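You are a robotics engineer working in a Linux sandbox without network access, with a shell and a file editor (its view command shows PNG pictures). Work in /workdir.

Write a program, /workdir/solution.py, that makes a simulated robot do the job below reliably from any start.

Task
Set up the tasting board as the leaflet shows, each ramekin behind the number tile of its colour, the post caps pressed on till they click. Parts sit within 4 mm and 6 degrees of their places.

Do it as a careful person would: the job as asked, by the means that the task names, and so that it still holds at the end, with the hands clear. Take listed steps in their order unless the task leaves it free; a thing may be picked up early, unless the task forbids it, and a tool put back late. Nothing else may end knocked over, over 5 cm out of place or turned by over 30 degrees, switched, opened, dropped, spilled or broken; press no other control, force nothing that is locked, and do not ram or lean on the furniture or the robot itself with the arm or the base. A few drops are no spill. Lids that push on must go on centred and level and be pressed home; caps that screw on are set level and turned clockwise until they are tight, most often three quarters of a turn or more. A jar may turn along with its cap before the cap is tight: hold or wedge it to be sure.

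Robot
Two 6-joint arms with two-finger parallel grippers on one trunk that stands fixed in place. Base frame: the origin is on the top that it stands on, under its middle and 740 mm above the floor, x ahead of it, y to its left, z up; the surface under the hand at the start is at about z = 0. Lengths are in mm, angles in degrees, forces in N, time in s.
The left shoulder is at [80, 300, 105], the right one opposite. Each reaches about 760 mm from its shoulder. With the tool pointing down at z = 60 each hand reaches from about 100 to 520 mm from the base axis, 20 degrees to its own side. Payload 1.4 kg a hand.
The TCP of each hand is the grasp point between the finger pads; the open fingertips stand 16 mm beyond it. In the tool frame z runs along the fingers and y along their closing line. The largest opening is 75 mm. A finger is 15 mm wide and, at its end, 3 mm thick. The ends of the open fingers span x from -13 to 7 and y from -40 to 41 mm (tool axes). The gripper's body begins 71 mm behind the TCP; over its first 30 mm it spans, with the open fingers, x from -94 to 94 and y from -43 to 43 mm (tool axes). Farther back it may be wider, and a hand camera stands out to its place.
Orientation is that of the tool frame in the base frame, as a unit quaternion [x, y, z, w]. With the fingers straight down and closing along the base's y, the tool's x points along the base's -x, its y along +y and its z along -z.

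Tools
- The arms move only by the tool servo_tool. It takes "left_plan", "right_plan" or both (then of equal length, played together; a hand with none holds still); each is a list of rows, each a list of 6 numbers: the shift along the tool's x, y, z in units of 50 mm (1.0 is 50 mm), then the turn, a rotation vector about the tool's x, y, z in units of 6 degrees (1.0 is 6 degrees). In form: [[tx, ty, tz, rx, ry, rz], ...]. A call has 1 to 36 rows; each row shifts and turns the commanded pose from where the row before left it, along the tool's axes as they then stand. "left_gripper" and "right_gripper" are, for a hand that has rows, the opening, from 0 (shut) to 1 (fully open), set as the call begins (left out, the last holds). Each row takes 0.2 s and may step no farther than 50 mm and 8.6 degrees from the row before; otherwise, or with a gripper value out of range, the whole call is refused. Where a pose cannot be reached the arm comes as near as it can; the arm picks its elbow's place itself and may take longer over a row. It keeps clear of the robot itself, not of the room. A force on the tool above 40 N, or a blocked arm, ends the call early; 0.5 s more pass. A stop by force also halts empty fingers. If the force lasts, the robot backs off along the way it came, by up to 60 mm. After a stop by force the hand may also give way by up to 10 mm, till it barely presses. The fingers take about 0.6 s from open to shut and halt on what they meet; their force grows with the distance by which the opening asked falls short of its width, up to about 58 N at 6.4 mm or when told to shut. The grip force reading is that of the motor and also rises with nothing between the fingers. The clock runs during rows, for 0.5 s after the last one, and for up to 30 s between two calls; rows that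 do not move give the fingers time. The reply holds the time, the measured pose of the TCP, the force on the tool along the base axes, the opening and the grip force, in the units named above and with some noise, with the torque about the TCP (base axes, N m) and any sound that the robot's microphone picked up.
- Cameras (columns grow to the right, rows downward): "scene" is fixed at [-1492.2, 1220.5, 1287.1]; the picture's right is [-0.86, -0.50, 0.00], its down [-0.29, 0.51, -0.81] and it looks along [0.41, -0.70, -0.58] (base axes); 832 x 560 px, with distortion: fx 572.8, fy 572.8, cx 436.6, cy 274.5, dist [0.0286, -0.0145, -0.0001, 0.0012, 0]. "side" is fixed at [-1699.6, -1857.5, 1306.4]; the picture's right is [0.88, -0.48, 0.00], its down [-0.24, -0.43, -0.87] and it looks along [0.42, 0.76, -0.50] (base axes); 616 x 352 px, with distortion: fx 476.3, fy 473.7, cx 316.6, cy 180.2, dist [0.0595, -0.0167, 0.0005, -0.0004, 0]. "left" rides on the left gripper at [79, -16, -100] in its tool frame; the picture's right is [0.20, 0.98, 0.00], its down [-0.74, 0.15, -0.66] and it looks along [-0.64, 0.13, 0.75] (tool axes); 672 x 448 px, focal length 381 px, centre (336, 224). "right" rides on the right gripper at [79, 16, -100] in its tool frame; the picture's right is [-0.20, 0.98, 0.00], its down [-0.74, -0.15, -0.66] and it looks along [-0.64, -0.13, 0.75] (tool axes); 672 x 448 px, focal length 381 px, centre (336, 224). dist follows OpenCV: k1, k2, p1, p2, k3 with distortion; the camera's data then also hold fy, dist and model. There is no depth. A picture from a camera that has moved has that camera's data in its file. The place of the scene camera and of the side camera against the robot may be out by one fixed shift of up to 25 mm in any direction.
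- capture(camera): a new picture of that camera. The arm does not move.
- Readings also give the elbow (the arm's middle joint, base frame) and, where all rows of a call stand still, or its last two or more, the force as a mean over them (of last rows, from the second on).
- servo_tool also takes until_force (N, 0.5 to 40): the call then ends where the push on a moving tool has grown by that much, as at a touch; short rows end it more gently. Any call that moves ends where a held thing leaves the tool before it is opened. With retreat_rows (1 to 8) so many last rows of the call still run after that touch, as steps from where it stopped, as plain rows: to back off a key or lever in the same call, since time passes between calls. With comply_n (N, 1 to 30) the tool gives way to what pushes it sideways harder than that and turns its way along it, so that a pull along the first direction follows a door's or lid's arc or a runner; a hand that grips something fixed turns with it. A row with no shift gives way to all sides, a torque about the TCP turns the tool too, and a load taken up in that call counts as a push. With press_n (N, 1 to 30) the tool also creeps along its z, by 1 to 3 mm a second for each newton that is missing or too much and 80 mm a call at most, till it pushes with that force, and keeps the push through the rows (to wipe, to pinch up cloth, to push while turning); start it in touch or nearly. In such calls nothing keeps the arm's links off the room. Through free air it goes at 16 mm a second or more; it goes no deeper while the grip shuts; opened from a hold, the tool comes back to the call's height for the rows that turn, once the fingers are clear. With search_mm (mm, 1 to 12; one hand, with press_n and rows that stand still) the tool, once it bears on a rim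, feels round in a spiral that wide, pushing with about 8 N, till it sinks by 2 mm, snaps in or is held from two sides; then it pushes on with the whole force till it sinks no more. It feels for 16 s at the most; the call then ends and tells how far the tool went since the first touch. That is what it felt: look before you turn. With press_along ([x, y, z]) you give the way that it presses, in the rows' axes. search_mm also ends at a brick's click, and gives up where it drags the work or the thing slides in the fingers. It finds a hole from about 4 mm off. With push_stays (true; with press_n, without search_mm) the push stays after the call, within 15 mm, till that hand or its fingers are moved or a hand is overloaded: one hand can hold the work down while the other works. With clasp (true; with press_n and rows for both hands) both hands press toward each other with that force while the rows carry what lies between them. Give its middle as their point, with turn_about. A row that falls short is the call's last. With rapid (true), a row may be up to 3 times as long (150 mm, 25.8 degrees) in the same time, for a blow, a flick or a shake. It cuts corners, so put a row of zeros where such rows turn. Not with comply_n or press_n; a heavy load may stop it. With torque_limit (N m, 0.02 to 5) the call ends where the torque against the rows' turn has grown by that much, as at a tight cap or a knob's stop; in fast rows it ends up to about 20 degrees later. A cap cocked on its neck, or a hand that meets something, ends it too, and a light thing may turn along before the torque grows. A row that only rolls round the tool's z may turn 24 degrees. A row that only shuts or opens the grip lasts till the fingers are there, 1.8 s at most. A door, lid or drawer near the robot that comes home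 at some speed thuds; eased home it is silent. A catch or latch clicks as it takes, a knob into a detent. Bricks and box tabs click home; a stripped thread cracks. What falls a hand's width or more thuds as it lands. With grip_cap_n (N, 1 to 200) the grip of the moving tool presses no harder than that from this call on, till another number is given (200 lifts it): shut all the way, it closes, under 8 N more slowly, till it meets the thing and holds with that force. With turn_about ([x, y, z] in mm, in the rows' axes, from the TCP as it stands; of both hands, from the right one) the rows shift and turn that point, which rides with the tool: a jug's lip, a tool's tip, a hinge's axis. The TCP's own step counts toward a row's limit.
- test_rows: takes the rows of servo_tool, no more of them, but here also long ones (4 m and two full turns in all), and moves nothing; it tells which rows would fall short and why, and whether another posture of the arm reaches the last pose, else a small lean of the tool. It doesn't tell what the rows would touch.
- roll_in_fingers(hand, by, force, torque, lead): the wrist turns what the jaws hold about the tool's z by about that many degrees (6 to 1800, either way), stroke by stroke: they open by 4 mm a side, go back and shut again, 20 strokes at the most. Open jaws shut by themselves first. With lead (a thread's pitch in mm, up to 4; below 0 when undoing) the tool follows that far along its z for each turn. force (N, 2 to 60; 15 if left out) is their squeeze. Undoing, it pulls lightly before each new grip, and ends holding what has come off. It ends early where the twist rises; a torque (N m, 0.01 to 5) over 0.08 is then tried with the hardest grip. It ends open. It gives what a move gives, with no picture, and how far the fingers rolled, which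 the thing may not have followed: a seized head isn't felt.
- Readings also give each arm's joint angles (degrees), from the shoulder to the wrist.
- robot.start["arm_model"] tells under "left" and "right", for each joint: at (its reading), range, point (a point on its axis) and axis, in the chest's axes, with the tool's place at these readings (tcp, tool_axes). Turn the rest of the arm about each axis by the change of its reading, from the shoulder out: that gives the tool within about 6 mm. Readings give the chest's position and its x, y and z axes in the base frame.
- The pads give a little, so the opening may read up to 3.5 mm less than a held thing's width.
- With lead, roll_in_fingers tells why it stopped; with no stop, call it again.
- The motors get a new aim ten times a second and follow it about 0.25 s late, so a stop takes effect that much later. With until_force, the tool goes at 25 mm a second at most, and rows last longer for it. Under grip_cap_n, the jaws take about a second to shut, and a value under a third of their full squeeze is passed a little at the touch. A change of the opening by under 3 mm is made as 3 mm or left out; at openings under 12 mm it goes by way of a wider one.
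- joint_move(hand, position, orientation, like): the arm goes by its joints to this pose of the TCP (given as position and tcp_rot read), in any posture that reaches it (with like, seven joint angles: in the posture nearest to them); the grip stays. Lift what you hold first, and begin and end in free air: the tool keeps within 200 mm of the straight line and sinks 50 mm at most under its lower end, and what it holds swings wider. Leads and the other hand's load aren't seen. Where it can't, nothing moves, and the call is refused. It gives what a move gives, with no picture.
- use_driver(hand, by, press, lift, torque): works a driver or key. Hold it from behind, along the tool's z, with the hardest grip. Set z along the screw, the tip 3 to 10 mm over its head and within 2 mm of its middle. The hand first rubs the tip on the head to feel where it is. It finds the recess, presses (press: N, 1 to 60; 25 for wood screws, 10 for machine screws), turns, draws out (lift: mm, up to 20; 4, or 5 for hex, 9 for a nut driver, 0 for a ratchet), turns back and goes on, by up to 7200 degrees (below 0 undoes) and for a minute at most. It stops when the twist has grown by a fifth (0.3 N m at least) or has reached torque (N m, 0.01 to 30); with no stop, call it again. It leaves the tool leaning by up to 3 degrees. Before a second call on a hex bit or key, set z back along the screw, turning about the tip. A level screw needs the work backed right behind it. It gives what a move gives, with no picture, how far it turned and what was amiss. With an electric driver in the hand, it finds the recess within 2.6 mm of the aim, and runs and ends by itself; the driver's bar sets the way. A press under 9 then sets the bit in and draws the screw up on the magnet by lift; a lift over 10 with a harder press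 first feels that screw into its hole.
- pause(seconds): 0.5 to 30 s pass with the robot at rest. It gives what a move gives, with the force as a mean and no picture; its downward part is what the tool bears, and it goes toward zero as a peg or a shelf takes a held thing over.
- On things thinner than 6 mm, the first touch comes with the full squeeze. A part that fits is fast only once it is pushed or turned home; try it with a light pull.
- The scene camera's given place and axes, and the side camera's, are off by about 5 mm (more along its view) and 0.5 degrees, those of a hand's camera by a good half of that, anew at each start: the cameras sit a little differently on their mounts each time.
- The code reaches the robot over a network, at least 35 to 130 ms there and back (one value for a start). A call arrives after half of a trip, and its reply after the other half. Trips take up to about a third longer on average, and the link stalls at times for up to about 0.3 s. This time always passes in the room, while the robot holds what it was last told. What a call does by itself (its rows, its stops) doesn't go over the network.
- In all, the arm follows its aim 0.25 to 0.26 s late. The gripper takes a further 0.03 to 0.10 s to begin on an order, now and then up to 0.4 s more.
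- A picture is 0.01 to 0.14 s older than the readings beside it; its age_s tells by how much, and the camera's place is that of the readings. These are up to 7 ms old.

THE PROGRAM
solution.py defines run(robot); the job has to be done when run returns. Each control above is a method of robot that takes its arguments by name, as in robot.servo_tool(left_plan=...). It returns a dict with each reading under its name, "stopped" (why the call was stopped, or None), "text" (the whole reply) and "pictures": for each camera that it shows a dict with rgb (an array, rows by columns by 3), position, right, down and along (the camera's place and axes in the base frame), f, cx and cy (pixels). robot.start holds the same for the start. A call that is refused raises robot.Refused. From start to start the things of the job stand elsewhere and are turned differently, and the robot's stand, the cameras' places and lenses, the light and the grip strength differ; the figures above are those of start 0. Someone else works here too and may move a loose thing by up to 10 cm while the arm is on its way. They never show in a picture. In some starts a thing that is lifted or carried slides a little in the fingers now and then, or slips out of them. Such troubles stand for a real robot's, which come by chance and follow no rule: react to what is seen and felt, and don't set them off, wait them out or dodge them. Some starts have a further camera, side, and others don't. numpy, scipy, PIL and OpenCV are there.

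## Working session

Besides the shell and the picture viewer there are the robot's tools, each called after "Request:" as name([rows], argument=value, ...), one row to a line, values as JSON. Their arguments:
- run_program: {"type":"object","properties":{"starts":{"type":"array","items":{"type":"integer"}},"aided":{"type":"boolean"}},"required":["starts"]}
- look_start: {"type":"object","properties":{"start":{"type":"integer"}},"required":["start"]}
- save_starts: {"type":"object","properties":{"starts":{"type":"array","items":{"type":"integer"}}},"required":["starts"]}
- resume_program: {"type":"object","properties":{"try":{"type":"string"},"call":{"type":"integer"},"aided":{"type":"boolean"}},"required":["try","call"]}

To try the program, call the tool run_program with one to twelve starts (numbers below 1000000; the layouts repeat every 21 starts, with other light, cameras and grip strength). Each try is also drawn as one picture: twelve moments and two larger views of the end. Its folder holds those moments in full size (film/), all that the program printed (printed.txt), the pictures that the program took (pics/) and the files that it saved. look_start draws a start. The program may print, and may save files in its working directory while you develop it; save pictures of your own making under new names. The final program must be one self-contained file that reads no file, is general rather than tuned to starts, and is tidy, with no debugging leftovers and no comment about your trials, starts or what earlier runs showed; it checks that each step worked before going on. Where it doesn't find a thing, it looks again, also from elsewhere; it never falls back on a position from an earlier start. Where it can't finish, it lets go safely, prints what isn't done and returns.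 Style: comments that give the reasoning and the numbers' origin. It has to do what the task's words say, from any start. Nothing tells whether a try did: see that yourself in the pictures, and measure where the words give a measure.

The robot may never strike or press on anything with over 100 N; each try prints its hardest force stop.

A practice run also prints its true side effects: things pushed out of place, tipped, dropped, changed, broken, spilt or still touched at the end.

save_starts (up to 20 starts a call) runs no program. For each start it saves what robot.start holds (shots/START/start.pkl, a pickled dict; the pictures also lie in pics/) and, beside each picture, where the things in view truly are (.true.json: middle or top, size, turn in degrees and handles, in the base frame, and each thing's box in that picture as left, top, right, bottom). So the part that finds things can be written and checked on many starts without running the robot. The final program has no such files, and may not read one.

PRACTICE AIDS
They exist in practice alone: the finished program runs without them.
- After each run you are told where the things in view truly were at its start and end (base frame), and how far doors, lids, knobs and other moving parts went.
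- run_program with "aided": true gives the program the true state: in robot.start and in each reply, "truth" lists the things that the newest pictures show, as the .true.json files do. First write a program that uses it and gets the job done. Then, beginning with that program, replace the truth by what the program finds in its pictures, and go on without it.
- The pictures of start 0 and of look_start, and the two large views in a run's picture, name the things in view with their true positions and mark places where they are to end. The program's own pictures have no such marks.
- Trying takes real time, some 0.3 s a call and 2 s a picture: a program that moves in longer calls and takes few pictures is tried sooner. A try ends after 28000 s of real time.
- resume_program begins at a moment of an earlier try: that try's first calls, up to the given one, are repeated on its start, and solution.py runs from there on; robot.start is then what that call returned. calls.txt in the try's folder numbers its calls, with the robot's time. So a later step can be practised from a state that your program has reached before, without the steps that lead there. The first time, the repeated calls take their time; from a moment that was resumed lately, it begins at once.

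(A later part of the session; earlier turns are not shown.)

```bash
cd /workdir; cat dev/harness.py; cat dev/build.py; cat dev/summ.py; cat src/head.txt
```

```text
import sys,os,time,pickle,json,traceback
sys.path[:0]=['/workdir/dev',os.environ.get('SRC','/workdir/src')]
import h_job
from h_job import *
np.set_printoptions(precision=2,suppress=True,linewidth=200)
F=None;DEPTH=[0];R=None
def log(*a):
    F.write('%3d %s'%(R.n,'  '*DEPTH[0])+' '.join(str(x) for x in a)+'\n');F.flush()
class Proxy:
    def __init__(s,robot): s.r=robot;s.start=robot.start;s.Refused=robot.Refused;s.n=0;s.last=robot.start;s.wait=0;s.pics=0;s.rec('start',{},robot.start)
    def rec(s,n,k,r):
        if isinstance(r,dict): r={**r,'pictures':{h:{**p,'rgb':cv2.imencode('.png',np.asarray(p['rgb']))[1]} for h,p in (r.get('pictures') or {}).items() if h in HANDS}}
        if CFG.get('rec',1):
            with open('rec.pkl','ab') as f: pickle.dump((n,k,r),f)
    def __getattr__(s,n):
        def call(**k):
            t=time.time()
            try: r=getattr(s.r,n)(**k)
            except s.Refused as e: s.rec(n,k,str(e));raise
            s.rec(n,k,r);s.wait+=time.time()-t;s.n+=1;s.last={**s.last,**r};s.pics+=n=='capture'
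            if s.last['t']>CFG.get('tmax',2600): raise RuntimeError('dev cutoff')
            if n!='capture':
                ex=[l for l in r['text'].split('\n') if l and not (l.startswith(('t:','left_','right_','chest','stops so far')) or 'joints allow' in l)]
                if ex or r['stopped']: log('TEXT',r['stopped'],ex)
            return r
        return call
def name(a):
    if isinstance(a,Hand): return a.name
    if isinstance(a,Thing): return a.kind+('' if a.colour is None else str(a.colour))
    if isinstance(a,Place): return 'at%s'%a.T[:3,3].round()
    if isinstance(a,Grip): return 'grip(w%d%s p%d)'%(a.width,'L'*a.low,np.arccos(np.clip(-a.tool[2,2],-1,1))/DEG)
    if isinstance(a,(int,float,str)): return str(round(a,2) if isinstance(a,float) else a)
    return ''
def e6(e): return '[%.2f %.2f %.2f | %.2f %.2f %.2f]'%(*e[:3],*(e[3:]/DEG))
def overlay(J,view,res,path):
    k=2;im=cv2.resize((np.clip(view.rgb/255.,0,1)**.75*255).astype(np.uint8)[:,:,::-1],None,fx=k,fy=k,interpolation=cv2.INTER_CUBIC)
    for t,m in res.items():
        if hasattr(m,'marks'):
            for u,h in zip((m.marks[0]+.5)*k-.5,m.marks[1]):
                cv2.circle(im,tuple(int(a) for a in np.round(u*8)),8,((0,255,0) if m.good else (255,255,0)) if h else (0,0,255),-1,cv2.LINE_AA,3)
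    cv2.imwrite(path,im[::-1,::-1],[cv2.IMWRITE_JPEG_QUALITY,85])
TN={'board':'tasting board','rail':'spoon rail','ramekin':'tasting ramekin','cap':'post cap','tile':'number tile','post':'rail post','spoon':'tasting spoon'}
def truths():
    t=R.last.get('truth') or []
    return t.get('things',[]) if isinstance(t,dict) else t
class Dev(Job):
    focus=None
    def play(s,hand,action,*a,**k):
        q0=hand.arm.q.copy();aim0=hand.arm.aim.copy();l0=hand.arm.learnt.copy();sent=[];send=hand.arm.send
        def spy(aims,**m): sent.append(np.array(aims));return send(aims,**m)
        hand.arm.send=spy
        try: super().play(hand,action,*a,**k)
        finally:
            A=hand.arm;x='';del A.send
            with open('moves.pkl','ab') as f: pickle.dump(dict(n=R.n,hand=hand.name,action=action,a=a,k=k,q0=q0,aim0=aim0,learnt=l0,sent=sent,q=A.q,stopped=A.stopped,load=getattr(s.world.load(hand),'kind',None),reply={u:v for u,v in R.last.items() if u.startswith(hand.name) or u=='t'}),f)
            if action=='follow': x='n%d dq%s err%s'%(len(a[0]),(a[0][-1]-q0)/DEG,(A.q-a[0][-1])/DEG)
            if action=='grip': x='%s -> %.1f'%(a,A.width)
            if action=='push': x='%s dq%s'%(a[1],(A.q-q0)/DEG)
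            if CFG.get('moves',1): log(hand.name[0],action,x,'F',np.round(R.last.get(hand.name+'_ft_force',[0])).astype(int),s.state())
    def state(s):
        if not s.focus: return ''
        part,place=s.focus
        return 'E'+e6(s.error(part,place))
    def look(s,hand):
        res=super().look(hand);view=s.views[-1]
        sg=''
        if s.focus: sg='sig%s'%np.sqrt(s.blur(*s.focus)[0].diagonal())
        log('LOOK',hand.name[0],' '.join('%s:%d/%d%s%s'%(name(t).replace(' stand','S'),m.found,m.sought,'' if m.good else '!','~'*m.strayed+('(s%d)'%m.surprise if m.surprise>15 else '')) for t,m in res.items() if m.sought>8),s.state(),sg)
        if CFG.get('ov',1): overlay(s,view,res,'ov/%03d.jpg'%R.n)
        T=truths()
        if T and s.focus:
            part=s.focus[0];B=[t for t in T if t['name']==TN['board']];c=apply(s.world.where(part),part.shape.centre)
            P=sorted([t for t in T if t['name']==TN[part.kind]],key=lambda t:np.linalg.norm(t['centre']-c))
            if B: s.B=B[0]
            if P and hasattr(s,'B'):
                TB=flat(*s.B['centre'][:2],0,s.B['yaw']*DEG)
                log('  truth in board',apply(inv(TB),P[0]['centre']),'yaw',P[0]['yaw']-s.B['yaw'],'est',apply(inv(s.board.T),c))
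        return res
    @contextmanager
    def guarded(s):
        with Job.guarded(s):
            try: yield
            except (Trouble,ValueError) as v:
                log('MISHAP',v)
                if not isinstance(v,Trouble): log(''.join(traceback.format_exception(v)))
                raise
    def dump(s,tag=''):
        for v in s.views: v.cache.clear()
        s.robot=None
        for h in s.hands: h.arm.robot=None
        pickle.dump(s,open('ck/%03d%s.pkl'%(R.n,tag),'wb'));s.link()
    def true_of(s,part):
        c=apply(s.world.where(part),part.shape.centre)
        P=sorted([t for t in truths() if t['name']==TN[part.kind]],key=lambda t:np.linalg.norm(t['centre']-c))
        for t in truths():
            if t['name']==TN['board']: s.B=t
        if P and hasattr(s,'B'):
            TB=flat(*s.B['centre'][:2],0,s.B['yaw']*DEG);T=inv(s.board.T)@s.world.where(part)
            log('  TRUE',part.kind,apply(inv(TB),P[0]['centre']),'yaw %.1f'%(P[0]['yaw']-s.B['yaw']),'tilt',P[0].get('tilt'),'est',apply(inv(s.board.T),c),'%.1f'%(heading(T)/DEG),'axis',T[:3,2])
    def gauge(s,spoon):
        super().gauge(spoon);s.true_of(spoon)
    def seek(s,part,views):
        try: super().seek(part,views)
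        finally: s.dump('s');s.true_of(part);log('  at',apply(s.world.where(part),part.shape.centre),'axis',s.world.where(part)[:3,2])
    def travel(s,hand,goal,*a,**k):
        part=s.world.load(hand)
        if part and s.tried['drop',part.kind]<CFG.get('drops',{}).get(part.kind,0) and RNG.random()<(.5 if TURNS[part.kind]!=9 and len(s.steps[part.kind])>2 else .8):
            s.dropping=hand
        try: return super().travel(hand,goal,*a,**k)
        finally: s.dropping=None
    def move(s,hand,path,**k):
        if getattr(s,'dropping',None) is hand:
            s.dropping=None;part=s.world.load(hand);s.tried['drop',part.kind]+=1
            Q=np.vstack([hand.true(),path]);d=np.append(0,np.linalg.norm(np.diff(Q,axis=0)*Space.LEVER,axis=1).cumsum());x=RNG.uniform(.05,1)*d[-1]
            super().move(hand,np.vstack([Q[1:][d[1:]<x],[np.interp(x,d,c) for c in Q.T]]),**k)
            s.play(hand,'grip',hand.width+5);raise Trouble('DEVDROP')
        return super().move(hand,path,**k)
    def step(s,kind):
        ok=super().step(kind)
        while not ok and CFG.get('drops') and kind in('ramekin','cap','spoon','tile'):
            bad=[t for t in s.world.things if t.kind in SLANTS and not t.parent and(t.lost or t.T[2,2]<.97)]
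            if not bad: break
            log('GIVEUP',name(bad[0]));bad[0].kind='junk';bad[0].misses=0
            if bad[0].lost: bad[0].lost=False;bad[0].shape=None
            ok=super().step(kind)
        return ok
    def regain(s,thing):
        if thing.kind=='junk': thing.misses=0
        else: super().regain(thing)
    def put(s,hand,part,place):
        s.focus=(part,place)
        try: return super().put(hand,part,place)
        finally: s.focus=None
    def plan(s,kind):
        if CFG.get('ck',1): s.dump()
        log('==== PLAN',kind,'t=%.0f real=%.0f wait=%.0f pics=%d'%(R.last['t'],time.time()-T0,R.wait,R.pics))
        return super().plan(kind)
    def link(s):
        s.robot=R
        for h in s.hands: h.arm.robot=R
def wrap(n):
    f=getattr(Dev,n)
    def g(s,*a,**k):
        log(n,*[x for x in map(name,a) if x]);DEPTH[0]+=1
        try: r=f(s,*a,**k)
        except Trouble as e:
            if not hasattr(e,'told'): e.told=1;log('TROUBLE',e)
            raise
        finally: DEPTH[0]-=1
        if n in('peck','locate','inspect','review'): log(n,'->',(round(r[1],2),r[0][:3,3]) if n=='locate' else round(r[0],2) if n=='inspect' else r)
        return r
    setattr(Dev,n,g)
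for n in('take','put','peck','watch','let_go','travel','make_room','regain','find','locate','press','seek','unload','set_down','inspect','review','finish','gauge','lower','lodged'):
    if hasattr(Dev,n): wrap(n)
def main(robot,**cfg):
    global F,R,CFG,T0,RNG,JOB
    RNG=np.random.default_rng(int(abs(robot.start['left_position'][0])*10)+cfg.get('seed',0))
    CFG=cfg;T0=time.time();R=Proxy(robot);F=open('log.txt','w')
    for d in('ov','ck','src'): os.makedirs(d,exist_ok=True)
    for p in os.listdir('/workdir/src'):
        if p.endswith('.py'): open('src/'+p,'w').write(open('/workdir/src/'+p).read())
    try:
        if cfg.get('resume'):
            J=pickle.load(open(cfg['resume'],'rb'));J.link();R.n=int(os.path.basename(cfg['resume'])[:-4])
            for t in J.world.things: t.shape=SHAPES.get(t.kind)
        else: J=JOB=Dev(R)
        if cfg.get('script'): cfg['script'](J)
        else:
            with J.guarded(): J.work()
            J.finish()
            for t in J.world.things:
                if t.seat: log('FINAL',name(t),e6(J.error(t,t.seat)))
    except Exception: log(traceback.format_exc());print(traceback.format_exc()[-100:])
    log('END t=%.0f real=%.0f wait=%.0f pics=%d'%(R.last['t'],time.time()-T0,R.wait,R.pics))
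"""concatenates src into one self-contained file"""
import glob,re,sys
HEAD=open('/workdir/src/head.txt').read()
body=[]
for f in sorted(glob.glob('/workdir/src/?_*.py')):
    s=''.join(l for l in open(f) if not re.match(r'(import|from) \S+',l))
    body.append(s.strip('\n'))
open(sys.argv[1] if sys.argv[1:] else '/workdir/solution.py','w').write(HEAD+'\n'+'\n\n\n'.join(body)+'\n')
import sys,re,glob
def summ(d):
    out='';end=''
    for l in open(d+'/log.txt'):
        w=l.split()
        if len(w)<2: continue
        if w[1]=='take': out+=' %s:%s%s%s'%(w[0],w[2][0].upper(),w[3][:3],re.search(r'p(\d+)\)',l).group(1))
        elif w[1]=='put': out+='>'
        elif w[1]=='peck' and w[2]=='->': out+='+' if w[3]=='True' else '.'
        elif w[1]=='MISHAP': out+=' !%s[%s]'%(w[0],' '.join(w[2:]).replace('the ','').replace('; commanded pose is now measured one','')[-48:])
        elif w[1] in('seek','regain','set_down','unload','finish','GIVEUP'): out+=' '+w[1]+(':'+w[2][:7] if w[1] in('seek','regain') else '')
        elif w[1]=='review' and len(w)>3: out+=' review:'+w[3]
        elif w[1]=='TEXT':
            m=re.search(r"heard: ([^']*)",l)
            if m: out+='(%s)'%m.group(1)
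            elif 'left the tool' not in l: out+=' TEXT@'+w[0]
        elif w[1]=='END': end=' '.join(w[2:])
        elif w[1]=='Traceback': out+=' TB@'+w[0]
    out=re.sub(r'( !\d+(\[[^]]*\]))( !\d+\2)+',r'\1*',out)
    out=re.sub(r'( TEXT@\d+)(.*)',lambda m:m.group(1)+re.sub(r' TEXT@\d+','',m.group(2)),out)
    print(d.split('_')[-1],end.split(' wait')[0],out)
for a in sys.argv[1:]:
    for d in sorted(glob.glob('/workdir/runs/'+a+'*')): summ(d)
"""Sets up the tasting board in the leaflet's order: ramekins, posts, rail, caps, spoons, tiles.

The holes leave about half a millimetre of play, while the arms' readings are off by degrees. So
everything is measured with the two hand cameras, by fitting each thing's known edges to their
pictures, and one Kalman filter ties those fits to the arms' errors. While one hand puts a part in,
the other watches from the side.
"""
from collections import Counter
from contextlib import contextmanager
from copy import copy
from functools import cached_property
from heapq import heappop, heappush

import cv2
import numpy as np
from scipy.sparse.csgraph import shortest_path
from scipy.optimize import linear_sum_assignment
from scipy.spatial import ConvexHull
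from scipy.spatial.transform import Rotation
```

```bash
cd /workdir; sed -n 1,340p src/h_job.py
```

```text
from g_scout import *
from collections import Counter
from contextlib import contextmanager
from heapq import heappop, heappush


# ---------------------------------------------------------------- the job

class Place:
    """Where a part can stand: at the pose T on a parent. On its way down it has to enter a hole,
    or go onto a peg, at each of the heights in gates."""

    def __init__(self, kind, parent, T, gates=(), colour=None):
        self.kind, self.parent, self.T, self.gates, self.colour = kind, parent, T, gates, colour
        self.rise = max(gates, default=0) + 12


# The points of each part that have to hit their mark, by how many mm they may miss it, and by how
# many degrees the part may lean.
AIMS = {"ramekin": ([[0, 0, 0]], 0.6, 1.5), "post": ([[-7, -7, 0], [7, 7, 0]], 0.3, 1.5),
        "rail": ([[-POST_X, 0, 0], [POST_X, 0, 0]], 0.55, 0.5), "cap": ([[0, 0, 0]], 0.45, 1.5),
        "spoon": ([[0, 0, 0]], 0.4, 0.7), "tile": ([[-20, 0, 0], [20, 0, 0]], 0.35, 1.5)}
# How deep the parts sit in their stands.
SUNK = {"post": 14, "spoon": 27, "tile": 9}
# The slants in degrees at which a fallen part is looked for; it may lean on something.
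SLANTS = {"ramekin": range(0, 181, 15), "post": [0, *range(30, 151, 12)], "rail": range(0, 31, 3),
          "cap": range(0, 181, 30), "spoon": range(20, 161, 7), "tile": range(0, 91, 15)}
COMPASS = turn(2, np.arange(0, 360, 10) * DEG)


def around(thing, reach):
    """The corners of a square about a thing on the table."""
    return apply(thing.T, thing.shape.centre)[:2] + [[-reach, -reach], [reach, reach]]


def tipped(T):
    return T[2, 2] < np.cos(12 * DEG)


def grounded(part, T):
    """The pose, turned like T, in which a part touches the table with its middle over the origin."""
    return shifted(T, -np.append(apply(T, part.shape.centre)[:2], apply(T, part.shape.corners)[:, 2].min()))


def rests(part):
    """The ways in which a part may come to rest: on the table, a stand, the board or the ramekins."""
    R = turn(int(part.kind == "rail"), np.radians(SLANTS[part.kind]))
    R = np.vstack([R, R @ turn(1, np.pi / 2)]) if part.kind == "tile" else R
    return [raised(grounded(part, T), z) for T in pose(R=R) for z in (0, 12, BOARD_TOP, 50)]


class Job(Scout):
    def __init__(self, robot):
        super().__init__(robot)
        self.steps, self.tried, self.troubles = {}, Counter(), []
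        # Of the carry that is under way: where from, where to, and the place that the part is in.
        self.origin = self.target = self.inside = None

    def places(self):
        """The leaflet's steps, in its order."""
        board = self.board
        return {"ramekin": [Place("ramekin", board, flat(x, RECESS_Y, 16), (8,), k) for k, x in enumerate(COLUMNS)],
                "post": [Place("post", board, flat(x, RAIL_Y, 10), (14,)) for x in (-POST_X, POST_X)],
                "rail": [Place("rail", board, flat(0, RAIL_Y, 74), (22,))],
                "cap": [Place("cap", board, flat(x, RAIL_Y, 86), (10,)) for x in (-POST_X, POST_X)],
                "spoon": [Place("spoon", board, flat(x, RAIL_Y, 16), (70, 8)) for x in COLUMNS],
                "tile": [Place("tile", board, flat(x, SLOT_Y, 14), (10,), k) for k, x in enumerate(COLUMNS)]}

    def goal(self, part, place, like=None):
        """The place's pose, turned as far as the part's symmetry allows towards the pose like."""
        T, turns = self.pose(place), TURNS[part.kind]
        R = T[:3, :3].T @ (self.world.where(part) if like is None else like)[:3, :3]
        spin = np.arctan2(R[1, 0] - R[0, 1], R[0, 0] + R[1, 1])
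        return T @ flat(0, 0, 0, np.round(spin * turns / (2 * np.pi)) * 2 * np.pi / turns if turns else spin)

    def error(self, part, place):
        """The part's shift and turn from its place, in the place's axes."""
        return offset(self.goal(part, place), self.world.where(part))

    def sits(self, part, place, spin=5.5):
        """Whether the part is in that place, and turned from it by no more than so many degrees."""
        error = self.error(part, place)
        return not part.lost and max(np.linalg.norm(error[:3]) / 3.5, np.hypot(*error[3:5]) / (5 * DEG), abs(error[5]) / (spin * DEG)) < 1

    def height(self, part, place):
        """How far the part still stands above its place, at its higher end."""
        keys = AIMS[part.kind][0]
        return (apply(self.world.where(part), keys) - apply(self.goal(part, place), keys))[:, 2].max()

    def pose(self, place):
        return self.world.where(place.parent) @ place.T

    def home(self, part):
        """The place that a part is in now."""
        if part.seat:
            return part.seat
        if part.parent and part.parent.kind.endswith("stand"):
            return Place(part.kind, part.parent, part.T, (SUNK[part.kind],))
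        over = [p for p in self.steps[part.kind] if np.linalg.norm(self.error(part, p) * [1, 1, 0, 20, 20, 0]) < 10]
        return Place(part.kind, part.parent, part.T, over[0].gates if over else ())

    def vacant(self, place, part):
        return all(t is part or t.lost or np.linalg.norm((self.world.where(t) - self.pose(place))[:2, 3]) > 20
                   for t in self.world.all(place.kind))

    def berths(self, part, spins=(0,)):
        """The places in the stand that such parts come in."""
        return [Place(part.kind, stand, seat @ flat(0, 0, 0, a * DEG), (SUNK[part.kind],))
                for stand in self.world.all(part.kind + " stand") for seat in SEATS[part.kind] for a in spins]

    def spots(self, part, ways, count):
        """Free places on the table, away from the arms' feet, for a part that is turned in one of those ways."""
        world, ways = self.world, [grounded(part, pose(R=R)) for R in ways]
        T = np.array([pose([x, y, 0]) @ world.rng.choice(ways) for x in range(190, 500, 20) for y in range(-400, 410, 20)
                      if all(np.linalg.norm([x, y, 0] - hand.chain.base) > 220 for hand in self.hands)])
        wide, near = Space(world, self.hands[0], [part], other=False).solids, Solids(world.placed([part]))
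        T = T[(wide.gaps(part.shape, raised(T, 30), 40) > 5) & (near.gaps(part.shape, T, 40) > 18)]
        return [Place(part.kind, None, U) for U in world.rng.permutation(T)[:count]]

    def stops(self, part):
        """Places to stand a part on its way, to take it anew with another grip or hand. Spoons and
        tiles can't stand by themselves, but a spoon goes into its stand turned anyhow."""
        berths = self.berths(part, range(0, 360, 45) if part.kind == "spoon" else [0])
        return berths + self.spots(part, [turn(2, heading(self.board.T))], 30 * (part.kind not in ("spoon", "tile")))

    def plan(self, kind):
        """The next carry towards having all parts of a kind in their places: hand, part, grip and
        where to; or None if they are all there."""
        parts = self.world.all(kind)
        for part in parts:
            if kind in LYING and tipped(self.world.where(part)):
                return self.stand_up(part)
        return self.search(parts, GRIPS[kind], self.steps[kind], lambda: self.stops(parts[0]))

    def stand_up(self, part):
        """The next carry towards having a fallen part upright; it may first have to be laid down
        another way round. A ramekin or a cap rights itself from a lean of up to 50 degrees, which
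        helps, as the tool can't lean much more than 40 degrees near the table."""
        T, round_ = self.world.where(part), not TURNS[part.kind]
        goals = self.steps[part.kind] + self.stops(part) + self.spots(part, COMPASS @ turn(1, 27 * DEG), 20 * round_)
        beds = [R @ turn(1, a * DEG * round_) @ laid(part, T)[:3, :3] for R in COMPASS for a in (0, 18 * (T[2, 2] < -0.5))]
        return self.search([part], GRIPS[part.kind] + rescues(part, T), [place for place in goals if self.vacant(place, part)],
                           lambda: self.spots(part, beds, 25))

    def search(self, parts, grips, goals, more):
        """The first of the easiest series of carries (by A*) that gets the parts to the goals.
        more() gives places where they may stop on the way."""
        world, kind = self.world, parts[0].kind
        known, stops, start = {}, [], tuple(self.home(part) for part in parts)
        # A grip that has been tried on a part before counts against itself, and a little against its hand.
        worn = np.array([[[self.tried[part, hand, grip.name] for grip in grips] for hand in self.hands] for part in parts])
        worn = 0.5 * worn + 0.3 * worn.sum(2, keepdims=True) ** 2

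        def apart(one, other):
            return np.linalg.norm((self.pose(one) - self.pose(other))[:3, 3])

        def ways(place, others):
            near = frozenset(p for p in others if apart(p, place) < 170)
            if (place, near) not in known:
                extra = [(None, SHAPES[kind], self.pose(p)) for p in near]
                spaces = [Space(world, hand, parts, other=False, fence=False, extra=extra) for hand in self.hands]
                costs, tools = zip(*[stances(space, parts[0], self.pose(place), place.rise, grips) for space in spaces])
                known[place, near] = np.array(costs), np.array(tools)
            return known[place, near]

        def carries(i, state, places):
            others = state[:i] + state[i + 1:]
            take, tools = ways(state[i], others)
            for place in places if np.isfinite(take.min()) else ():
                if place is not state[i] and all(apart(p, place) > 40 for p in others):
                    cost = take + ways(place, others)[0] + worn[i]
                    h, k = np.unravel_index(cost.argmin(), cost.shape)
                    grip = copy(grips[k])
                    grip.tool = inv(self.goal(parts[i], state[i])) @ tools[h, k]
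                    # Any carry has its risk, and every gate adds to it, as does a carry that must follow.
                    risk = 2.5 + len(place.gates) * (apart(state[i], place) > 4) + 5 * (place in goals and place not in self.steps[kind])
                    risk += tipped(place.T)
                    if np.isfinite(cost[h, k]):
                        yield cost[h, k] + risk, (self.hands[h], parts[i], grip, place)

        own = [[place for place in goals if place.colour in (None, part.colour)] for part in parts]
        for greed in (7, 20):  # the cost expected for each part that is left; the second finds long series sooner
            heap, count, done = [(0, 0, 0, start, None)], 0, set()
            while heap and len(done) < 200:
                _, _, spent, state, first = heappop(heap)
                wrong = [place not in places for place, places in zip(state, own)]
                key = frozenset(zip((part.colour for part in parts), state))
                if not any(wrong):
                    return first
                if key in done:
                    continue
                done.add(key)
                for i in range(len(parts)):
                    if wrong[i] or kind == "spoon":  # a spoon may have to move on to a hole farther off
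                        options = list(carries(i, state, own[i]))
                        if wrong[i] and all(cost > 9 for cost, _ in options):
                            stops = stops or more()
                            options += carries(i, state, stops)
                        for cost, carry in options:
                            left, count = sum(wrong) - wrong[i] + (carry[3] not in goals), count + 1
                            heappush(heap, (spent + cost + greed * left, count, spent + cost,
                                            state[:i] + (carry[3],) + state[i + 1:], first or carry))
        raise Trouble(f"no way is found to get every {kind} to its place")

    def steer(self, hand, wanted, mm, deg, tries=3):
        """Corrects the tool's pose until it is that near to wanted()."""
        for _ in range(tries):
            error = offset(wanted(), self.world.where(hand))
            if np.linalg.norm(error[:3]) < mm and np.linalg.norm(error[3:]) < deg * DEG:
                return
            self.slide(hand, wanted(), mm=12)

    def regain(self, thing):
        """Finds a thing again that isn't seen where it should be: first the stand or board that
        holds it, within a hand's width and a bit, and then the thing itself."""
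        root, thing.gauged = thing.line()[-1], False
        if root.kind not in SLANTS:
            if self.inspect(root)[0] < 0.6:
                try:
                    self.find(root, self.views[-2:], around(root, 130), heading(root.T) + np.radians([-60, 60]))
                finally:
                    root.lost, root.misses = False, 0
            if thing.kind == "spoon":
                self.gauge(thing)
            if root is thing or self.inspect(thing)[0] > 0.45:
                thing.misses = 0
                return
        self.seek(thing, self.views[-1:])

    def lodged(self, part, place):
        """Looks whether a lost part is in that place, perhaps only part of the way down."""
        world, before = self.world, self.world.save()
        T = inv(place.parent.T) @ self.goal(part, place)
        if part.kind == "spoon":
            T = T @ flat(0, 0, 0, self.error(part, place)[5])
        part.T, part.parent, part.lost = T, place.parent, False
        world.reset(part, doubt(1.5, 3, 3, 2))
        found, sought = world.choose(part, raised([T] * 3, np.linspace(0, place.gates[-1], 3)), doubt(2, 4, 10, 1.5), self.inspect(part)[1])
        if found < max(20, 0.68 * sought):
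            world.restore(before)
            part.parent, part.lost = None, True
        return not part.lost

    def seek(self, part, views):
        """Finds a part that has fallen or been moved: in a hole near by, or else wherever it has
        come to rest, first roughly and then from near by. Each search that fails widens the next."""
        world, anyhow = self.world, ([-np.pi, np.pi], rests(part))
        world.attach(part, None)
        part.lost, part.seat, part.misses, part.gauged = True, None, 0, False
        self.tried[part] += 1
        if not any(np.hypot(*self.error(part, place)[:2]) < 15 and self.vacant(place, part) and self.lodged(part, place)
                   for place in self.steps[part.kind] + self.berths(part)):
            last = part.T
            try:
                self.find(part, views, around(part, min(40 + 90 * self.tried[part], 330)), *anyhow)
                views = self.find(part, self.inspect(part, 2, 2)[1], around(part, 28), *anyhow, looks=2)
            except Trouble:
                part.T, part.lost = last, True
                raise
            if part.kind in TOPS:
                self.tell_ends(part, views)
            self.level(part)
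        self.tried[part] = 0

    def level(self, part):
        """A part that seems to stand or lie nearly flat on the table or the board does so exactly."""
        T, (x, y, _) = part.T, apply(part.T, part.shape.centre)
        ways = [flat(x, y, 0, heading(T))]
        if part.kind in LYING:
            ways.append(flat(x, y, LYING[part.kind][0], np.arctan2(T[1, 2], T[0, 2])) @ laid(part, T))
        for U in (raised(way, z) for way in ways for z in (0, BOARD_TOP)):
            if np.abs(apply(U, part.shape.corners) - apply(T, part.shape.corners))[:, 2].max() < 3.5:
                self.world.measure(None, part, U, np.linalg.inv(carried(doubt(50, 0.4, 90, 0.2), pose(R=U[:3, :3]))))

    def take(self, hand, part, grip):
        world = self.world
        tool = lambda: world.where(part) @ grip.tool
        away = lambda: backed(tool(), apply(world.where(part), part.shape.corners)[:, 2].max())
        self.tried[part, hand, grip.name] += 1
        self.origin = self.home(part)
        self.travel(hand, hand.ik(away()), 150, [hand.ik(tool())], grip.opening)
        part.misses = 0
        self.look(hand)
        if not part.misses:
            self.steer(hand, away, 4, 2)
            self.slide(hand, raised(tool(), 5), mm=16)
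            self.look(hand)
        if part.misses:
            part.misses = 2
            self.slide(hand, away(), mm=16)
            raise Trouble(f"the {part.kind} isn't where it was")
        if grip.low:  # only fingertips that are right down on the table get hold of something so thin
            self.steer(hand, lambda: raised(tool(), 4), 1.5, 1.2)
            self.slide(hand, raised(tool(), -3), mm=4, free=False)
            self.play(hand, "ease")
        else:
            self.steer(hand, tool, 1.2, 1.2)
        self.play(hand, "grip", 0, grip.force)
        part.gauged, grip.reading = False, hand.width
        if not -5 < hand.width - grip.width < 3:
            part.misses = 2
            self.let_go(hand, part, grip.opening)
            raise Trouble(f"the fingers missed the {part.kind}")
        # The pads draw the part to their middle and square it up; a spoon's bowl may stay askew.
        world.attach(part, hand)
        askew = (5 if part.kind == "spoon" else 0.5) * DEG
        world.loosen(part, carried(np.diag(np.square([0.3, 2, 0.3, 0.04, 0.01, 0.04])), part.T))
        to_tool = adjoint(inv(grip.tool))
        world.measure(hand, part, inv(grip.tool), to_tool.T @ np.diag([0, 0.3 ** -2, 0, askew ** -2, 0, askew ** -2]) @ to_tool)
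        part.seat, part.grip, self.inside = None, grip, self.origin

    def draw_out(self, hand, part):
        """Lifts the held part straight out of the place that it is in, if any."""
        place, self.inside = self.inside, None
        if place:
            self.slide(hand, raised(self.world.where(hand), max(3, place.rise - self.height(part, place))), mm=8, free=False)
            self.play(hand, "ease")
        if place and place.parent:
            self.world.loosen(place.parent, 0.1 * self.slack(place.parent))

    def let_go(self, hand, part, opening):
        """Opens the fingers without a push left in the arm, and backs them off the part."""
        self.play(hand, "ease")
        self.play(hand, "grip", opening)
        top = apply(self.world.where(part), part.shape.corners)[:, 2].max()
        self.slide(hand, backed(self.world.where(hand), top), mm=16)

    def blur(self, part, place):
        """The covariance, in the base's axes, of the least sure of the points that are to hit
        their mark, and that point in the part's frame."""
        H, R = self.world.between(place.parent, part)[1], self.world.where(part)[:3, :3]
        moves = [(R @ adjoint(pose(np.negative(key)))[:3] @ H, key) for key in AIMS[part.kind][0]]
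        return max(((M @ self.world.P @ M.T, key) for M, key in moves), key=lambda item: item[0].trace())

    def watch(self, hand, part, place, gate):
        """Has the other hand look at the part's foot and its mark from where that tells most."""
        spread, key = self.blur(part, place)
        foot = part.shape.surface[part.shape.surface[:, 2] > 1]
        foot = foot[np.argsort(np.linalg.norm(foot - key, axis=1))[:24]]
        goal = self.goal(part, place)
```

```bash
cd /workdir; sed -n 341,666p src/h_job.py
```

```text
        mark = apply(raised(goal, gate), key)
        points = np.vstack([apply(self.world.where(part), foot), apply(raised(goal, gate + 0.5), foot[::2] * [1, 1, 0])])

        def worth(camera, visible):
            ray = mark - camera[:3, 3]
            across = (np.eye(3) - np.outer(unit(ray), unit(ray))) / (0.0007 ** 2 * ray @ ray)  # a quarter pixel
            left = np.linalg.inv(np.linalg.inv(spread + 0.04 * np.eye(3)) + across)
            return visible(points).mean() ** 2 / np.sqrt(left.diagonal() @ [1, 1, 0.3])

        return self.peer(mark, worth, 150, 330, [self.world.other(hand)], postures=self.last_postures(hand, part, goal))

    @staticmethod
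    def last_postures(hand, part, goal):
        """The arm's postures with the part at that goal, and after backing off it."""
        tool = goal @ inv(part.T)
        return hand.ik(np.array([tool, backed(tool, apply(goal, part.shape.corners)[:, 2].max())]))

    def sway(self, part, place, gate):
        """How far the pegs or the rail's hole that make a gate stand off their nominal place, for
        each of the part's key points: the posts lean a little in their sockets."""
        world, goal, out = self.world, self.goal(part, place), []
        guides = [t for t in world.all("rail" if part.kind == "spoon" else "post") if t.seat and place.T[2, 3] + gate > 80]
        for mark in apply(raised(goal, gate), AIMS[part.kind][0]):
            guide = min(guides, key=lambda t: np.linalg.norm(world.where(t)[:3, 3] - mark), default=None)
            out.append(apply(world.where(guide) @ inv(self.goal(guide, guide.seat)), mark) - mark if guide else 0 * mark)
        return (np.array(out) @ goal[:3, :3]).clip(-2.5, 2.5) * [1, 1, 0]

    def landing(self, hand, part, place, height, joints, bias=0):
        """The posture, changed in those joints alone, that puts the part at that height over its
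        place; by how much its key points then miss their marks, and how many degrees it is askew."""
        q, keys = hand.true(), np.array(AIMS[part.kind][0], float)
        goal = raised(self.goal(part, place), height)
        marks = apply(goal, keys + bias)
        for _ in range(4):
            T = hand.fk(q) @ part.T
            points, askew = apply(T, keys), rotvec(goal[:3, :3] @ T[:3, :3].T) * [1, 1, 0.3]
            J = np.array([hand.chain.jacobian(q, p) for p in points])
            A, b = [J[:, 2].mean(0)], [(marks - points)[:, 2].mean()]
            if len(joints) > 1:  # a degree of tilt counts as much as a tenth of a millimetre
                A += [*J[:, :2].reshape(-1, 6), *(hand.chain.screws(q)[3:] * [[6], [6], [1.8]])]
                b += [*(marks - points)[:, :2].ravel(), *(6 * askew)]
            q[joints] += np.linalg.lstsq(np.array(A)[:, joints], b, rcond=None)[0]
        return q, np.abs(marks - points)[:, :2].max(), np.linalg.norm(askew) / DEG

    def hover(self, hand, part, place, gate):
        """Raises the shoulder till the part is clear of the gate. It moves in jerks of up to a degree."""
        for _ in range(3):
            if self.height(part, place) < gate + 2.5 + (part.kind == "rail"):
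                self.move(hand, [self.landing(hand, part, place, gate + 1, [1])[0] - [0, 0.8 * DEG, 0, 0, 0, 0]], mm=5)

    def aim(self, hand, part, place, gate, bias, fine):
        """Aims the hovering part with the wrist, whose joints move most smoothly, and with the whole
        arm only if it would end askew. Every move lands about 0.7 mm off by chance, so it is
        repeated till the readings show a lucky one."""
        lean = AIMS[part.kind][2]
        for ease in np.linspace(1, 2, 9):
            self.hover(hand, part, place, gate)
            _, miss, askew = self.landing(hand, part, place, gate, [1], bias)
            if miss < fine * ease and askew < (lean + 0.2) * ease:
                return
            q, _, askew = self.landing(hand, part, place, gate, [1, 3, 4, 5], bias)
            q[1] = hand.true()[1]
            if askew > lean * ease or self.height(part, place) > gate + 16:
                q = self.landing(hand, part, place, gate + 1, list(range(6)), bias)[0] - [0, 0.8 * DEG, 0, 0, 0, 0]
                self.slide(hand, hand.fk(q), mm=12)
            else:
                self.move(hand, [q])

    def peck(self, hand, part, place, gate):
        """Lowers the part through a gate with the shoulder alone, as each further joint would add
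        its own jerk. The arm is so soft that a miss only rests the part on the rim, with about
        4 N, which bends it by 1 to 3 mm more than the readings show. Tells if it went in."""
        depth = 12 if part.kind == "rail" else 8
        self.move(hand, [self.landing(hand, part, place, gate - depth, [1])[0]], mm=2.5, free=False)
        if 1.8 < gate - self.height(part, place) < 5.5:
            self.move(hand, [self.landing(hand, part, place, gate - depth - 3, [1])[0]], mm=2.5, free=False)
        if part.kind == "rail" and gate - self.height(part, place) > 4.5:  # one end may hang, turning it in the fingers
            self.jolted(hand, part, place)
            self.look(hand)
        return gate - self.height(part, place) > 4.5

    def thread(self, hand, part, place, gate):
        """Gets the held part through a gate. After misses the aim is scattered, as widely as the
        pictures leave open and in a widening spiral, and every few tries it is taken anew."""
        world, (keys, fine, _) = self.world, AIMS[part.kind]
        for attempt in range(18):
            if abs(hand.width - part.grip.reading) > 3:
                raise Trouble(f"the {part.kind} has turned in the fingers")
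            if attempt % 3 == 0:
                self.aim(hand, part, place, gate, 0, 2)
                self.jolted(hand, part, place)
                self.look(hand)
                if part.kind != "ramekin" or attempt:
                    self.watch(hand, part, place, gate)
                if place.parent.misses > 1:
                    raise Trouble(f"the {place.parent.kind} isn't where it was")
            H = world.between(place.parent, part)[1]
            x = world.rng.multivariate_normal(np.zeros(6), H @ world.P @ H.T, check_valid="ignore") * (attempt > 1)
            bias = turn(2, 2.4 * attempt)[0] * 0.09 * attempt + (x[:3] + np.cross(x[3:], keys)) * [1, 1, 0]
            bias += self.sway(part, place, gate)
            bias -= unit(keys) * (bias * unit(keys)).sum(1).mean()  # the part can't stretch
            self.aim(hand, part, place, gate, bias, fine)
            if self.peck(hand, part, place, gate):
                return
        raise Trouble(f"the {part.kind} doesn't go in")

    def jolted(self, hand, part, place):
        """After a touch, the arm may have bent unseen, and the part and its place may have shifted."""
        self.world.P[hand.slots[18:], hand.slots[18:]] += (0.1 * DEG) ** 2
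        self.world.loosen(part, 0.03 * self.slack(part))
        if place.parent:
            self.world.loosen(place.parent, 0.003 * self.slack(place.parent))

    def stance(self, hand, part, place):
        """How awkward it is to put the part there as it is held, and its pose there."""
        part.grip.tool = inv(part.T)
        costs, tools = stances(Space(self.world, hand, other=False, fence=False), part, self.pose(place), place.rise, [part.grip])
        return costs[0], tools[0] @ part.T

    def bring(self, hand, part, place):
        """Carries the held part to a place and through its gates."""
        world = self.world
        self.draw_out(hand, part)
        cost, like = self.stance(hand, part, place)
        if np.isinf(cost):
            raise Trouble(f"the {part.kind} can't be put there as it is held")
        self.travel(hand, hand.ik(raised(like, place.rise) @ inv(part.T)), 0, self.last_postures(hand, part, like))
        world.loosen(part, 0.1 * self.slack(part))
        self.look(hand)
        if place.parent and place.parent.misses:
            place.parent.misses = 2
            raise Trouble(f"the {place.parent.kind} isn't where it was")
        self.inside = place
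        for gate in place.gates:
            self.thread(hand, part, place, gate)

    def put(self, hand, part, place):
        world, final = self.world, place in self.steps[part.kind]
        self.tried[part, place] += 1
        hand.arm.clicked = False
        if not (part.kind == "spoon" and self.sits(part, place, 25)):  # such a spoon is turned where it stands
            self.bring(hand, part, place)
        self.slide(hand, raised(self.goal(part, place), -1) @ inv(part.T), mm=4, free=False)
        self.play(hand, "push", apply(world.where(part), part.shape.centre), 4)
        if part.kind == "cap" and final:
            self.press(hand, part, place)
        elif self.height(part, place) > 1.5:
            self.play(hand, "push", apply(world.where(part), part.shape.centre), 9)
        self.play(hand, "ease")
        self.jolted(hand, part, place)
        self.look(hand)
        if place.gates and self.height(part, place) > 3:
            raise Trouble(f"the {part.kind} doesn't go all the way down")
        world.attach(part, place.parent)
        self.inside, part.misses, part.gauged = None, 0, False
        if final:
            part.T, part.seat = inv(self.board.T) @ self.goal(part, place), place
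        else:
            world.loosen(part, self.slack(part))
        self.let_go(hand, part, part.grip.opening)
        part.lost = tipped(place.T)
        self.look(hand)
        part.misses *= 2  # if it isn't seen now, it is looked for at once

    def press(self, hand, part, place):
        """Leans ever harder on a cap till it clicks. If it doesn't, the fingertips may have come
        down on the rail, so they take it anew higher up."""
        if self.height(part, place) > 5:
            raise Trouble("the cap isn't on its peg")
        for attempt in range(2):
            if attempt and not hand.arm.clicked:
                self.world.attach(part, self.board)
                self.play(hand, "grip", part.grip.opening)
                self.slide(hand, raised(self.world.where(hand), 4))
                self.play(hand, "grip", 0, part.grip.force)
                self.world.attach(part, hand)
            for newtons in (9, 14, 19, 24, 28, 32):
                if not hand.arm.clicked:
                    self.play(hand, "push", self.world.where(part)[:3, 3], newtons)
            self.play(hand, "ease")

    def unload(self, hand, part):
        """Gets a part out of the hand after a mishap: to where it was going if that is worth
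        another try, else back to where it came from, else to any safe place."""
        self.draw_out(hand, part)
        self.refresh()
        self.world.loosen(part, self.slack(part))
        self.gauge(part) if part.kind == "spoon" else self.inspect(part)
        self.look(hand)
        for place in [self.target, self.origin] + self.stops(part):
            if self.tried[part, place] < 3 and self.vacant(place, part) and np.isfinite(self.stance(hand, part, place)[0]):
                return self.put(hand, part, place)
        self.set_down(hand, part)

    def set_down(self, hand, part):
        """The last resort: takes a part, however it is held, over a free spot of the table and lowers it."""
        world, space = self.world, Space(self.world, hand, other=False)
        self.draw_out(hand, part)
        tool = raised(world.where(hand), 25 - apply(world.where(part), part.shape.corners)[:, 2].min())
        spots = world.rng.uniform([180, -330, 0], [420, 330, 0], (300, 3)) - hand.chain.base
        swing = np.arctan2(spots[:, 1], spots[:, 0]) - hand.true()[0]
        Q = hand.ik(pose(hand.chain.base + spots + [0, 0, tool[2, 3]], turn(2, swing) @ tool[:3, :3]))
        Q = Q[hand.room(Q) > 8]
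        self.travel(hand, Q[space.clearance(Q, reach=40).argmax()])
        self.lower(hand, part)

    def lower(self, hand, part):
        """Lowers a part onto whatever is under it and lets it go; how it ends up is yet to be seen."""
        world = self.world
        Q = hand.ik(raised([world.where(hand)] * 100, -2.0 * np.arange(100)))
        Q = Q[np.logical_and.accumulate(hand.room(Q) > 2)]
        free = np.logical_and.accumulate(Space(world, hand, fence=False).clearance(Q) > -3).sum()
        try:
            self.slide(hand, raised(world.where(hand), -2.0 * free), mm=6, free=False)
        finally:
            world.attach(part, None)
            part.lost, self.inside = True, None
            self.let_go(hand, part, part.grip.opening)

    def refresh(self):
        """Finds whatever has fallen, or has been missed in two looks running."""
        for thing in self.world.things:
            if thing.lost:
                self.seek(thing, [])
            elif thing.misses > 1 and thing.seat in (None, self.target) and not thing.line()[-1].parent:
                self.regain(thing)

    def recover(self):
        """Brings the job back to where the hands are empty and all things are accounted for."""
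        for hand in self.hands:
            part = self.world.load(hand)
            if part:  # a stop halts the fingers, so only shutting them anew tells if they still hold it
                self.play(hand, "grip", 0, part.grip.force)
                part.grip.reading = hand.width
            if part and hand.width < 2:
                self.world.attach(part, None)
                part.lost, self.inside = True, None
                self.slide(hand, raised(self.world.where(hand), 15))
            elif part:
                self.unload(hand, part)
        self.refresh()

    def check_spoons(self):
        """Nothing keeps a spoon from turning in its hole, so each is measured before it is taken and
        after it is let go. Over 3 degrees off it is put right; with each try a little more will do."""
        def askew(spoon):
            return spoon.seat and not self.sits(spoon, spoon.seat, min(5, 3 + self.tried[spoon, "turn"] / 2))

        for spoon in self.world.all("spoon"):
            if not spoon.gauged or askew(spoon):
                self.gauge(spoon)
            if askew(spoon):
                spoon.seat = None
                self.tried[spoon, "turn"] += 1

    @contextmanager
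    def guarded(self):
        """Notes a mishap and goes on. A pose beyond the arm's length gives a ValueError."""
        try:
            yield
        except (Trouble, ValueError) as trouble:
            self.troubles.append(str(trouble))

    def step(self, kind):
        """Carries parts till all of the kind are in place, and tells if they are."""
        patience = len(self.troubles) + 15
        for _ in range(50):
            with self.guarded():
                self.recover()
                if kind == "spoon":
                    self.check_spoons()
                carry = self.plan(kind)
                if carry is None:
                    return True
                hand, part, grip, self.target = carry
                self.tried[part, self.target] = 0
                self.take(hand, part, grip)
                self.put(hand, part, self.target)
            if len(self.troubles) >= patience:
                break
        return False

    def review(self):
        """Looks once more at every part on the board, and tells if all are as they should be."""
        parts = [thing for thing in self.world.things if thing.seat]
        for part in parts:
            part.misses, part.gauged = 1, False
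        self.check_spoons()
        for part in parts:
            if part.misses and self.inspect(part, 3)[0] < 0.35:
                self.seek(part, self.views[-3:])
            if part.seat and not self.sits(part, part.seat):
                self.inspect(part)
                part.seat = part.seat if self.sits(part, part.seat) else None
        return all(part.seat for part in parts)

    def work(self):
        self.survey()
        self.steps = self.places()
        for _ in range(5):
            with self.guarded():
                if not all(self.step(kind) for kind in self.steps) or self.review():
                    break

    def finish(self):
        """Leaves the hands empty and clear of everything, and tells what isn't done."""
        why = self.troubles[-1:]
        for hand in sorted(self.hands, key=lambda hand: not self.world.load(hand)):
            for rid in (self.set_down, self.set_down, self.lower, self.lower):
                with self.guarded():
                    if self.world.load(hand):
                        rid(hand, self.world.load(hand))
                    self.make_room(hand)
                    break
        left = {kind: len(places) - sum(bool(t.seat) for t in self.world.all(kind)) for kind, places in self.steps.items()}
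        if left and not any(left.values()):
            print("The tasting board is set up.")
        else:
            print("Not in place: " + (", ".join(f"{kind} x {n}" for kind, n in left.items() if n) or "every part"), *why, sep="; ")


def run(robot):
    job = Job(robot)
    with job.guarded():
        job.work()
    job.finish()
```

```bash
cd /workdir; python3 dev/summ.py 023; grep -A14 Traceback runs/023_start21/log.txt | tail -8
```

```text
start21 t=1617 real=2701  30:Lram11> !44[DEVDROP] seek:ramekin 52:Lram11>+ 76:Lram17> !87[DEVDROP] unload>+ 115:Lram24>+ 142:Lram35>+ 169:Rpos23>......+ 250:Rpos11> 270:Lpos53>+ 304:Lrai35>+ 333:Lcap19>+(snap) 367:Rcap39>+(snap) 410:Rspo45>.................. !535[spoon doesn't go in] unload>...++ 599:Rspo50>++ 651:Rspo60>++ 695:Lspo45>++ 734:Rspo60>++ 775:Ltil5 TEXT@776 !790[fingers missed tile] regain:tile0 794:Rtil5> !808[DEVDROP] seek:tile3 TB@820
start31 t=1894 real=3513  30:Lram11>+ 59:Lram17> !71[DEVDROP] seek:ramekin 79:Rram36> !94[DEVDROP] seek:ramekin !106[ramekin can't be found] seek:ramekin 112:Lram53>.........+ 223:Lram29>+ !246[ramekin doesn't go all way down] unload> !254[DEVDROP] unload>+ 278:Lram41>....+ 331:Rpos12>.................. !488[post doesn't go in] unload>.+ 517:Lpos53>+ 550:Rrai36>+ 583:Lcap24>+(snap) 617:Rcap34>+(snap) 659:Rspo34>++ 700:Rspo45>.++ 757:Rspo54>++ 797:Rspo60>+...+ 872:Ltil5> !885[DEVDROP] seek:tile0 TB@893
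start33 t=1298 real=2283  30:Lram11>+ 55:Lram12>+ 81:Lram17>+ 108:Lram30>.+ 135:Rpos12>+ 170:Rpos47> !180[post can't be put there as it is held] unload TEXT@182>...+ 228:Rpos47>.....+ 290:Rrai29> !304[pped in row 6 (right hand): held thing left tool] seek:rail 312:Rrai36>.+ 348:Lcap14>+(snap) 379:Rcap29>+(snap) 422:Rspo35>++ 468:Rspo39>++ 512:Rspo55>++ 549:Lspo44>++ 588:Rspo55>++ 626:Rtil5> !639[DEVDROP] seek:tile3 TB@647
start34 t=1277 real=2241  30:Lram11> !42[DEVDROP] seek:ramekin 50:Lram11 !54[ramekin isn't where it was] regain:ramekin seek:ramekin 58:Lram17>+ 82:Lram6> !93[DEVDROP] unload>+ 113:Lram24> !127[DEVDROP] seek:ramekin 131:Rram17>+ 157:Lram36 TEXT@158 !172[fingers missed ramekin] regain:ramekin seek:ramekin 176:Lram134> seek:ramekin 206:Lram54>.......+ 276:Rpos23>+ 307:Lpos53>+ 341:Lrai35>+ 370:Lcap14>+(snap) 407:Rcap24 !418[fingers missed cap] regain:cap seek:cap 422:Rcap30>+(snap) 464:Rspo49>++ 508:Rspo60>++ 549:Rspo35>++ 589:Rspo60>++ 632:Rtil5> !645[DEVDROP] seek:tile3 TB@653
start35 t=1628 real=2734  30:Lram11> !43[DEVDROP] seek:ramekin 51:Lram5>+ 77:Lram11> !89[DEVDROP] seek:ramekin 97:Lram17>+ 123:Lram5> !135[DEVDROP] seek:ramekin 143:Lram30 !147[ramekin isn't where it was] regain:ramekin seek:ramekin !155[ramekin can't be found] seek:ramekin 161:Lram135> seek:ramekin 187:Lram48>.+ 221:Lram0> !231[opped in row 9 (left hand): held thing left tool] seek:ramekin 243:Rram42>+ 270:Rpos30>+ 301:Lpos48>+ 331:Lrai30>+ 358:Rcap40>+(snap) 395:Lcap9>+(snap) 439:Rspo45>++ 486:Rspo50>.......++ 576:Rspo59>+.....+ 648:Lspo45>.++ 688:Rspo60>++ !726[ow 5 steps farther than a row can; nothing moved] 728:Rtil5>+ 758:Ltil4> !769[DEVDROP] seek:tile0 TB@781
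start36 t=1612 real=2864  30:Lram11>+ 54:Lram12>+ 80:Lram23>+ 107:Lram36> !117[DEVDROP] seek:ramekin 129:Rram18> !143[DEVDROP] seek:ramekin 147:Rram12>+ 174:Rpos17>+ 201:Lpos47>.+ 249:Lrai41>+ 278:Lcap19>+(snap) 310:Rcap19>+(snap) 355:Rspo40>++ 397:Rspo50>++ 437:Lspo60>++ 482:Rspo50>++ 522:Rspo60>+.+ 572:Rtil5> !586[DEVDROP] seek:tile3 !596[no way is found to get every tile to its place] regain:tile3 seek:tile3 600:Ltil4>.+ 634:Rtil9>+ 665:Rtil9>.........+ 744:Rtil20>...+ review:True finish
start37 t=1443 real=2400  30:Lram11> !41[DEVDROP] seek:ramekin 49:Lram11> !61[DEVDROP] seek:ramekin !73[ramekin can't be found] seek:ramekin 79:Lram5> !93[DEVDROP] seek:ramekin 101:Lram17>+ 125:Lram23>.+ 154:Lram35>+ 178:Lram17>+ 201:Rpos24>...............+ 345:Lpos48>+ 378:Lrai35>+ 410:Lcap14>+(snap) 444:Rcap39>+(snap) 483:Rspo45>++ 520:Rspo14>+ 547:Rspo49>++ 587:Rspo59>++ 625:Lspo65>++ 667:Lspo40> 687:Rtil5> !699[DEVDROP] seek:tile3 TB@707
start38 t=1890 real=2918  30:Lram18>+ 56:Lram30 !59[ramekin isn't where it was] regain:ramekin seek:ramekin 63:Lram29> !75[DEVDROP] seek:ramekin 83:Lram35>(thud) !97[DEVDROP] seek:ramekin 105:Lram107> !118[DEVDROP] seek:ramekin 126:Lram135> seek:ramekin 153:Rram44>+ 181:Lram36>+ 209:Lram42>+ 235:Rpos17>+ 266:Lpos35>+ 297:Rrai41>+ 329:Lcap39>+(snap) 362:Lcap44>+(snap) !390[cap doesn't go all way down] unload>(thud, thud) regain:cap seek:cap !425[cap can't be found] seek:cap !441[cap can't be found] seek:cap !457[cap can't be found] regain:spoon seek:cap !481[cap can't be found] seek:cap !497[cap can't be found] seek:cap !509[cap can't be found] seek:cap !523[cap can't be found] seek:cap !539[cap can't be found] seek:cap !555[cap can't be found] seek:cap !571[cap can't be found] seek:cap !587[cap can't be found] seek:cap !603[cap can't be found] seek:cap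 !619[cap can't be found] seek:cap !641[cap can't be found] GIVEUP 647:Lspo50>++ 692:Lspo60>++ regain:spoon seek:spoon TEXT@754 TB@759
start39 t=1598 real=2954  30:Lram12>+ 57:Lram11>+ 80:Lram12> !90[DEVDROP] seek:ramekin 98:Lram17> !110[DEVDROP] seek:ramekin 118:Lram63> seek:ramekin 145:Lram23>+ 171:Lram11>+ 195:Rpos17>+ 224:Lpos42>.+ 266:Lrai17>+ 300:Lcap9>+(snap) 331:Lcap44>+(snap) 375:Rspo40>+.+ 431:Rspo45>+...+ 499:Rspo55>+...+ 560:Rspo60>++ 603:Rtil5>.............+ 734:Ltil5>+ 766:Ltil5> !779[DEVDROP] seek:tile2 TB@787
start40 t=1411 real=2539  30:Lram12> !41[DEVDROP] seek:ramekin 49:Lram6> !61[DEVDROP] unload>+ 83:Lram17>+ 107:Lram24>+ 132:Lram35>.+ 161:Rpos24>+ 190:Rpos48>...+ 239:Lrai30>+ 269:Lcap14>+(snap) 298:Rcap24>+(snap) 345:Rspo40>+...+ 401:Rspo50>++ 449:Rspo54>++ 493:Rspo60>+...+ 550:Rtil4>+ 578:Ltil4>+ 603:Rtil14> !616[DEVDROP] seek:tile1 624:Ltil9>+ 653:Rtil14>..+ review:True finish
start41 t=1868 real=3977  32:Lram11>+ 54:Lram12>+ 76:Lram23>+ 101:Lram35> !113[DEVDROP] seek:ramekin 121:Rram135> !135[DEVDROP] seek:ramekin 143:Lram42>...+ 194:Rpos18>+ 222:Rpos53>..............+ 347:Lrai35>+ 384:Lcap14>+(snap) 418:Rcap24>+(snap) !448[cap doesn't go all way down] unload> 467:Rcap34>(pop, thud, thud, thud, thud) !480[board isn't where it was] unload regain:board !501[board can't be found] unload regain:tile !522[tile stand can't be found] unload regain:board !543[board can't be found] unload regain:tile2 !566[tile stand can't be found] unload regain:board !587[board can't be found] unload regain:tile2 !608[tile stand can't be found] unload regain:board !629[board can't be found] unload regain:tile2 !650[tile stand can't be found] unload regain:board !671[board can't be found] unload regain:tile !692[tile stand can't be found] unload regain:board !713[board can't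 be found] unload regain:tile !735[tile stand can't be found] unload regain:board !756[board can't be found] finish set_down(pop)
  File "/workdir/src/h_job.py", line 642, in <genexpr>
    if not all(self.step(kind) for kind in self.steps) or self.review():
               ~~~~~~~~~^^^^^^
  File "/workdir/dev/harness.py", line 119, in step
    ok=super().step(kind)
  File "/workdir/src/h_job.py", line 617, in step
    self.take(hand, part, grip)
    ~~~~~~~~~^^^^^^^^^^^^^^^^^^
```

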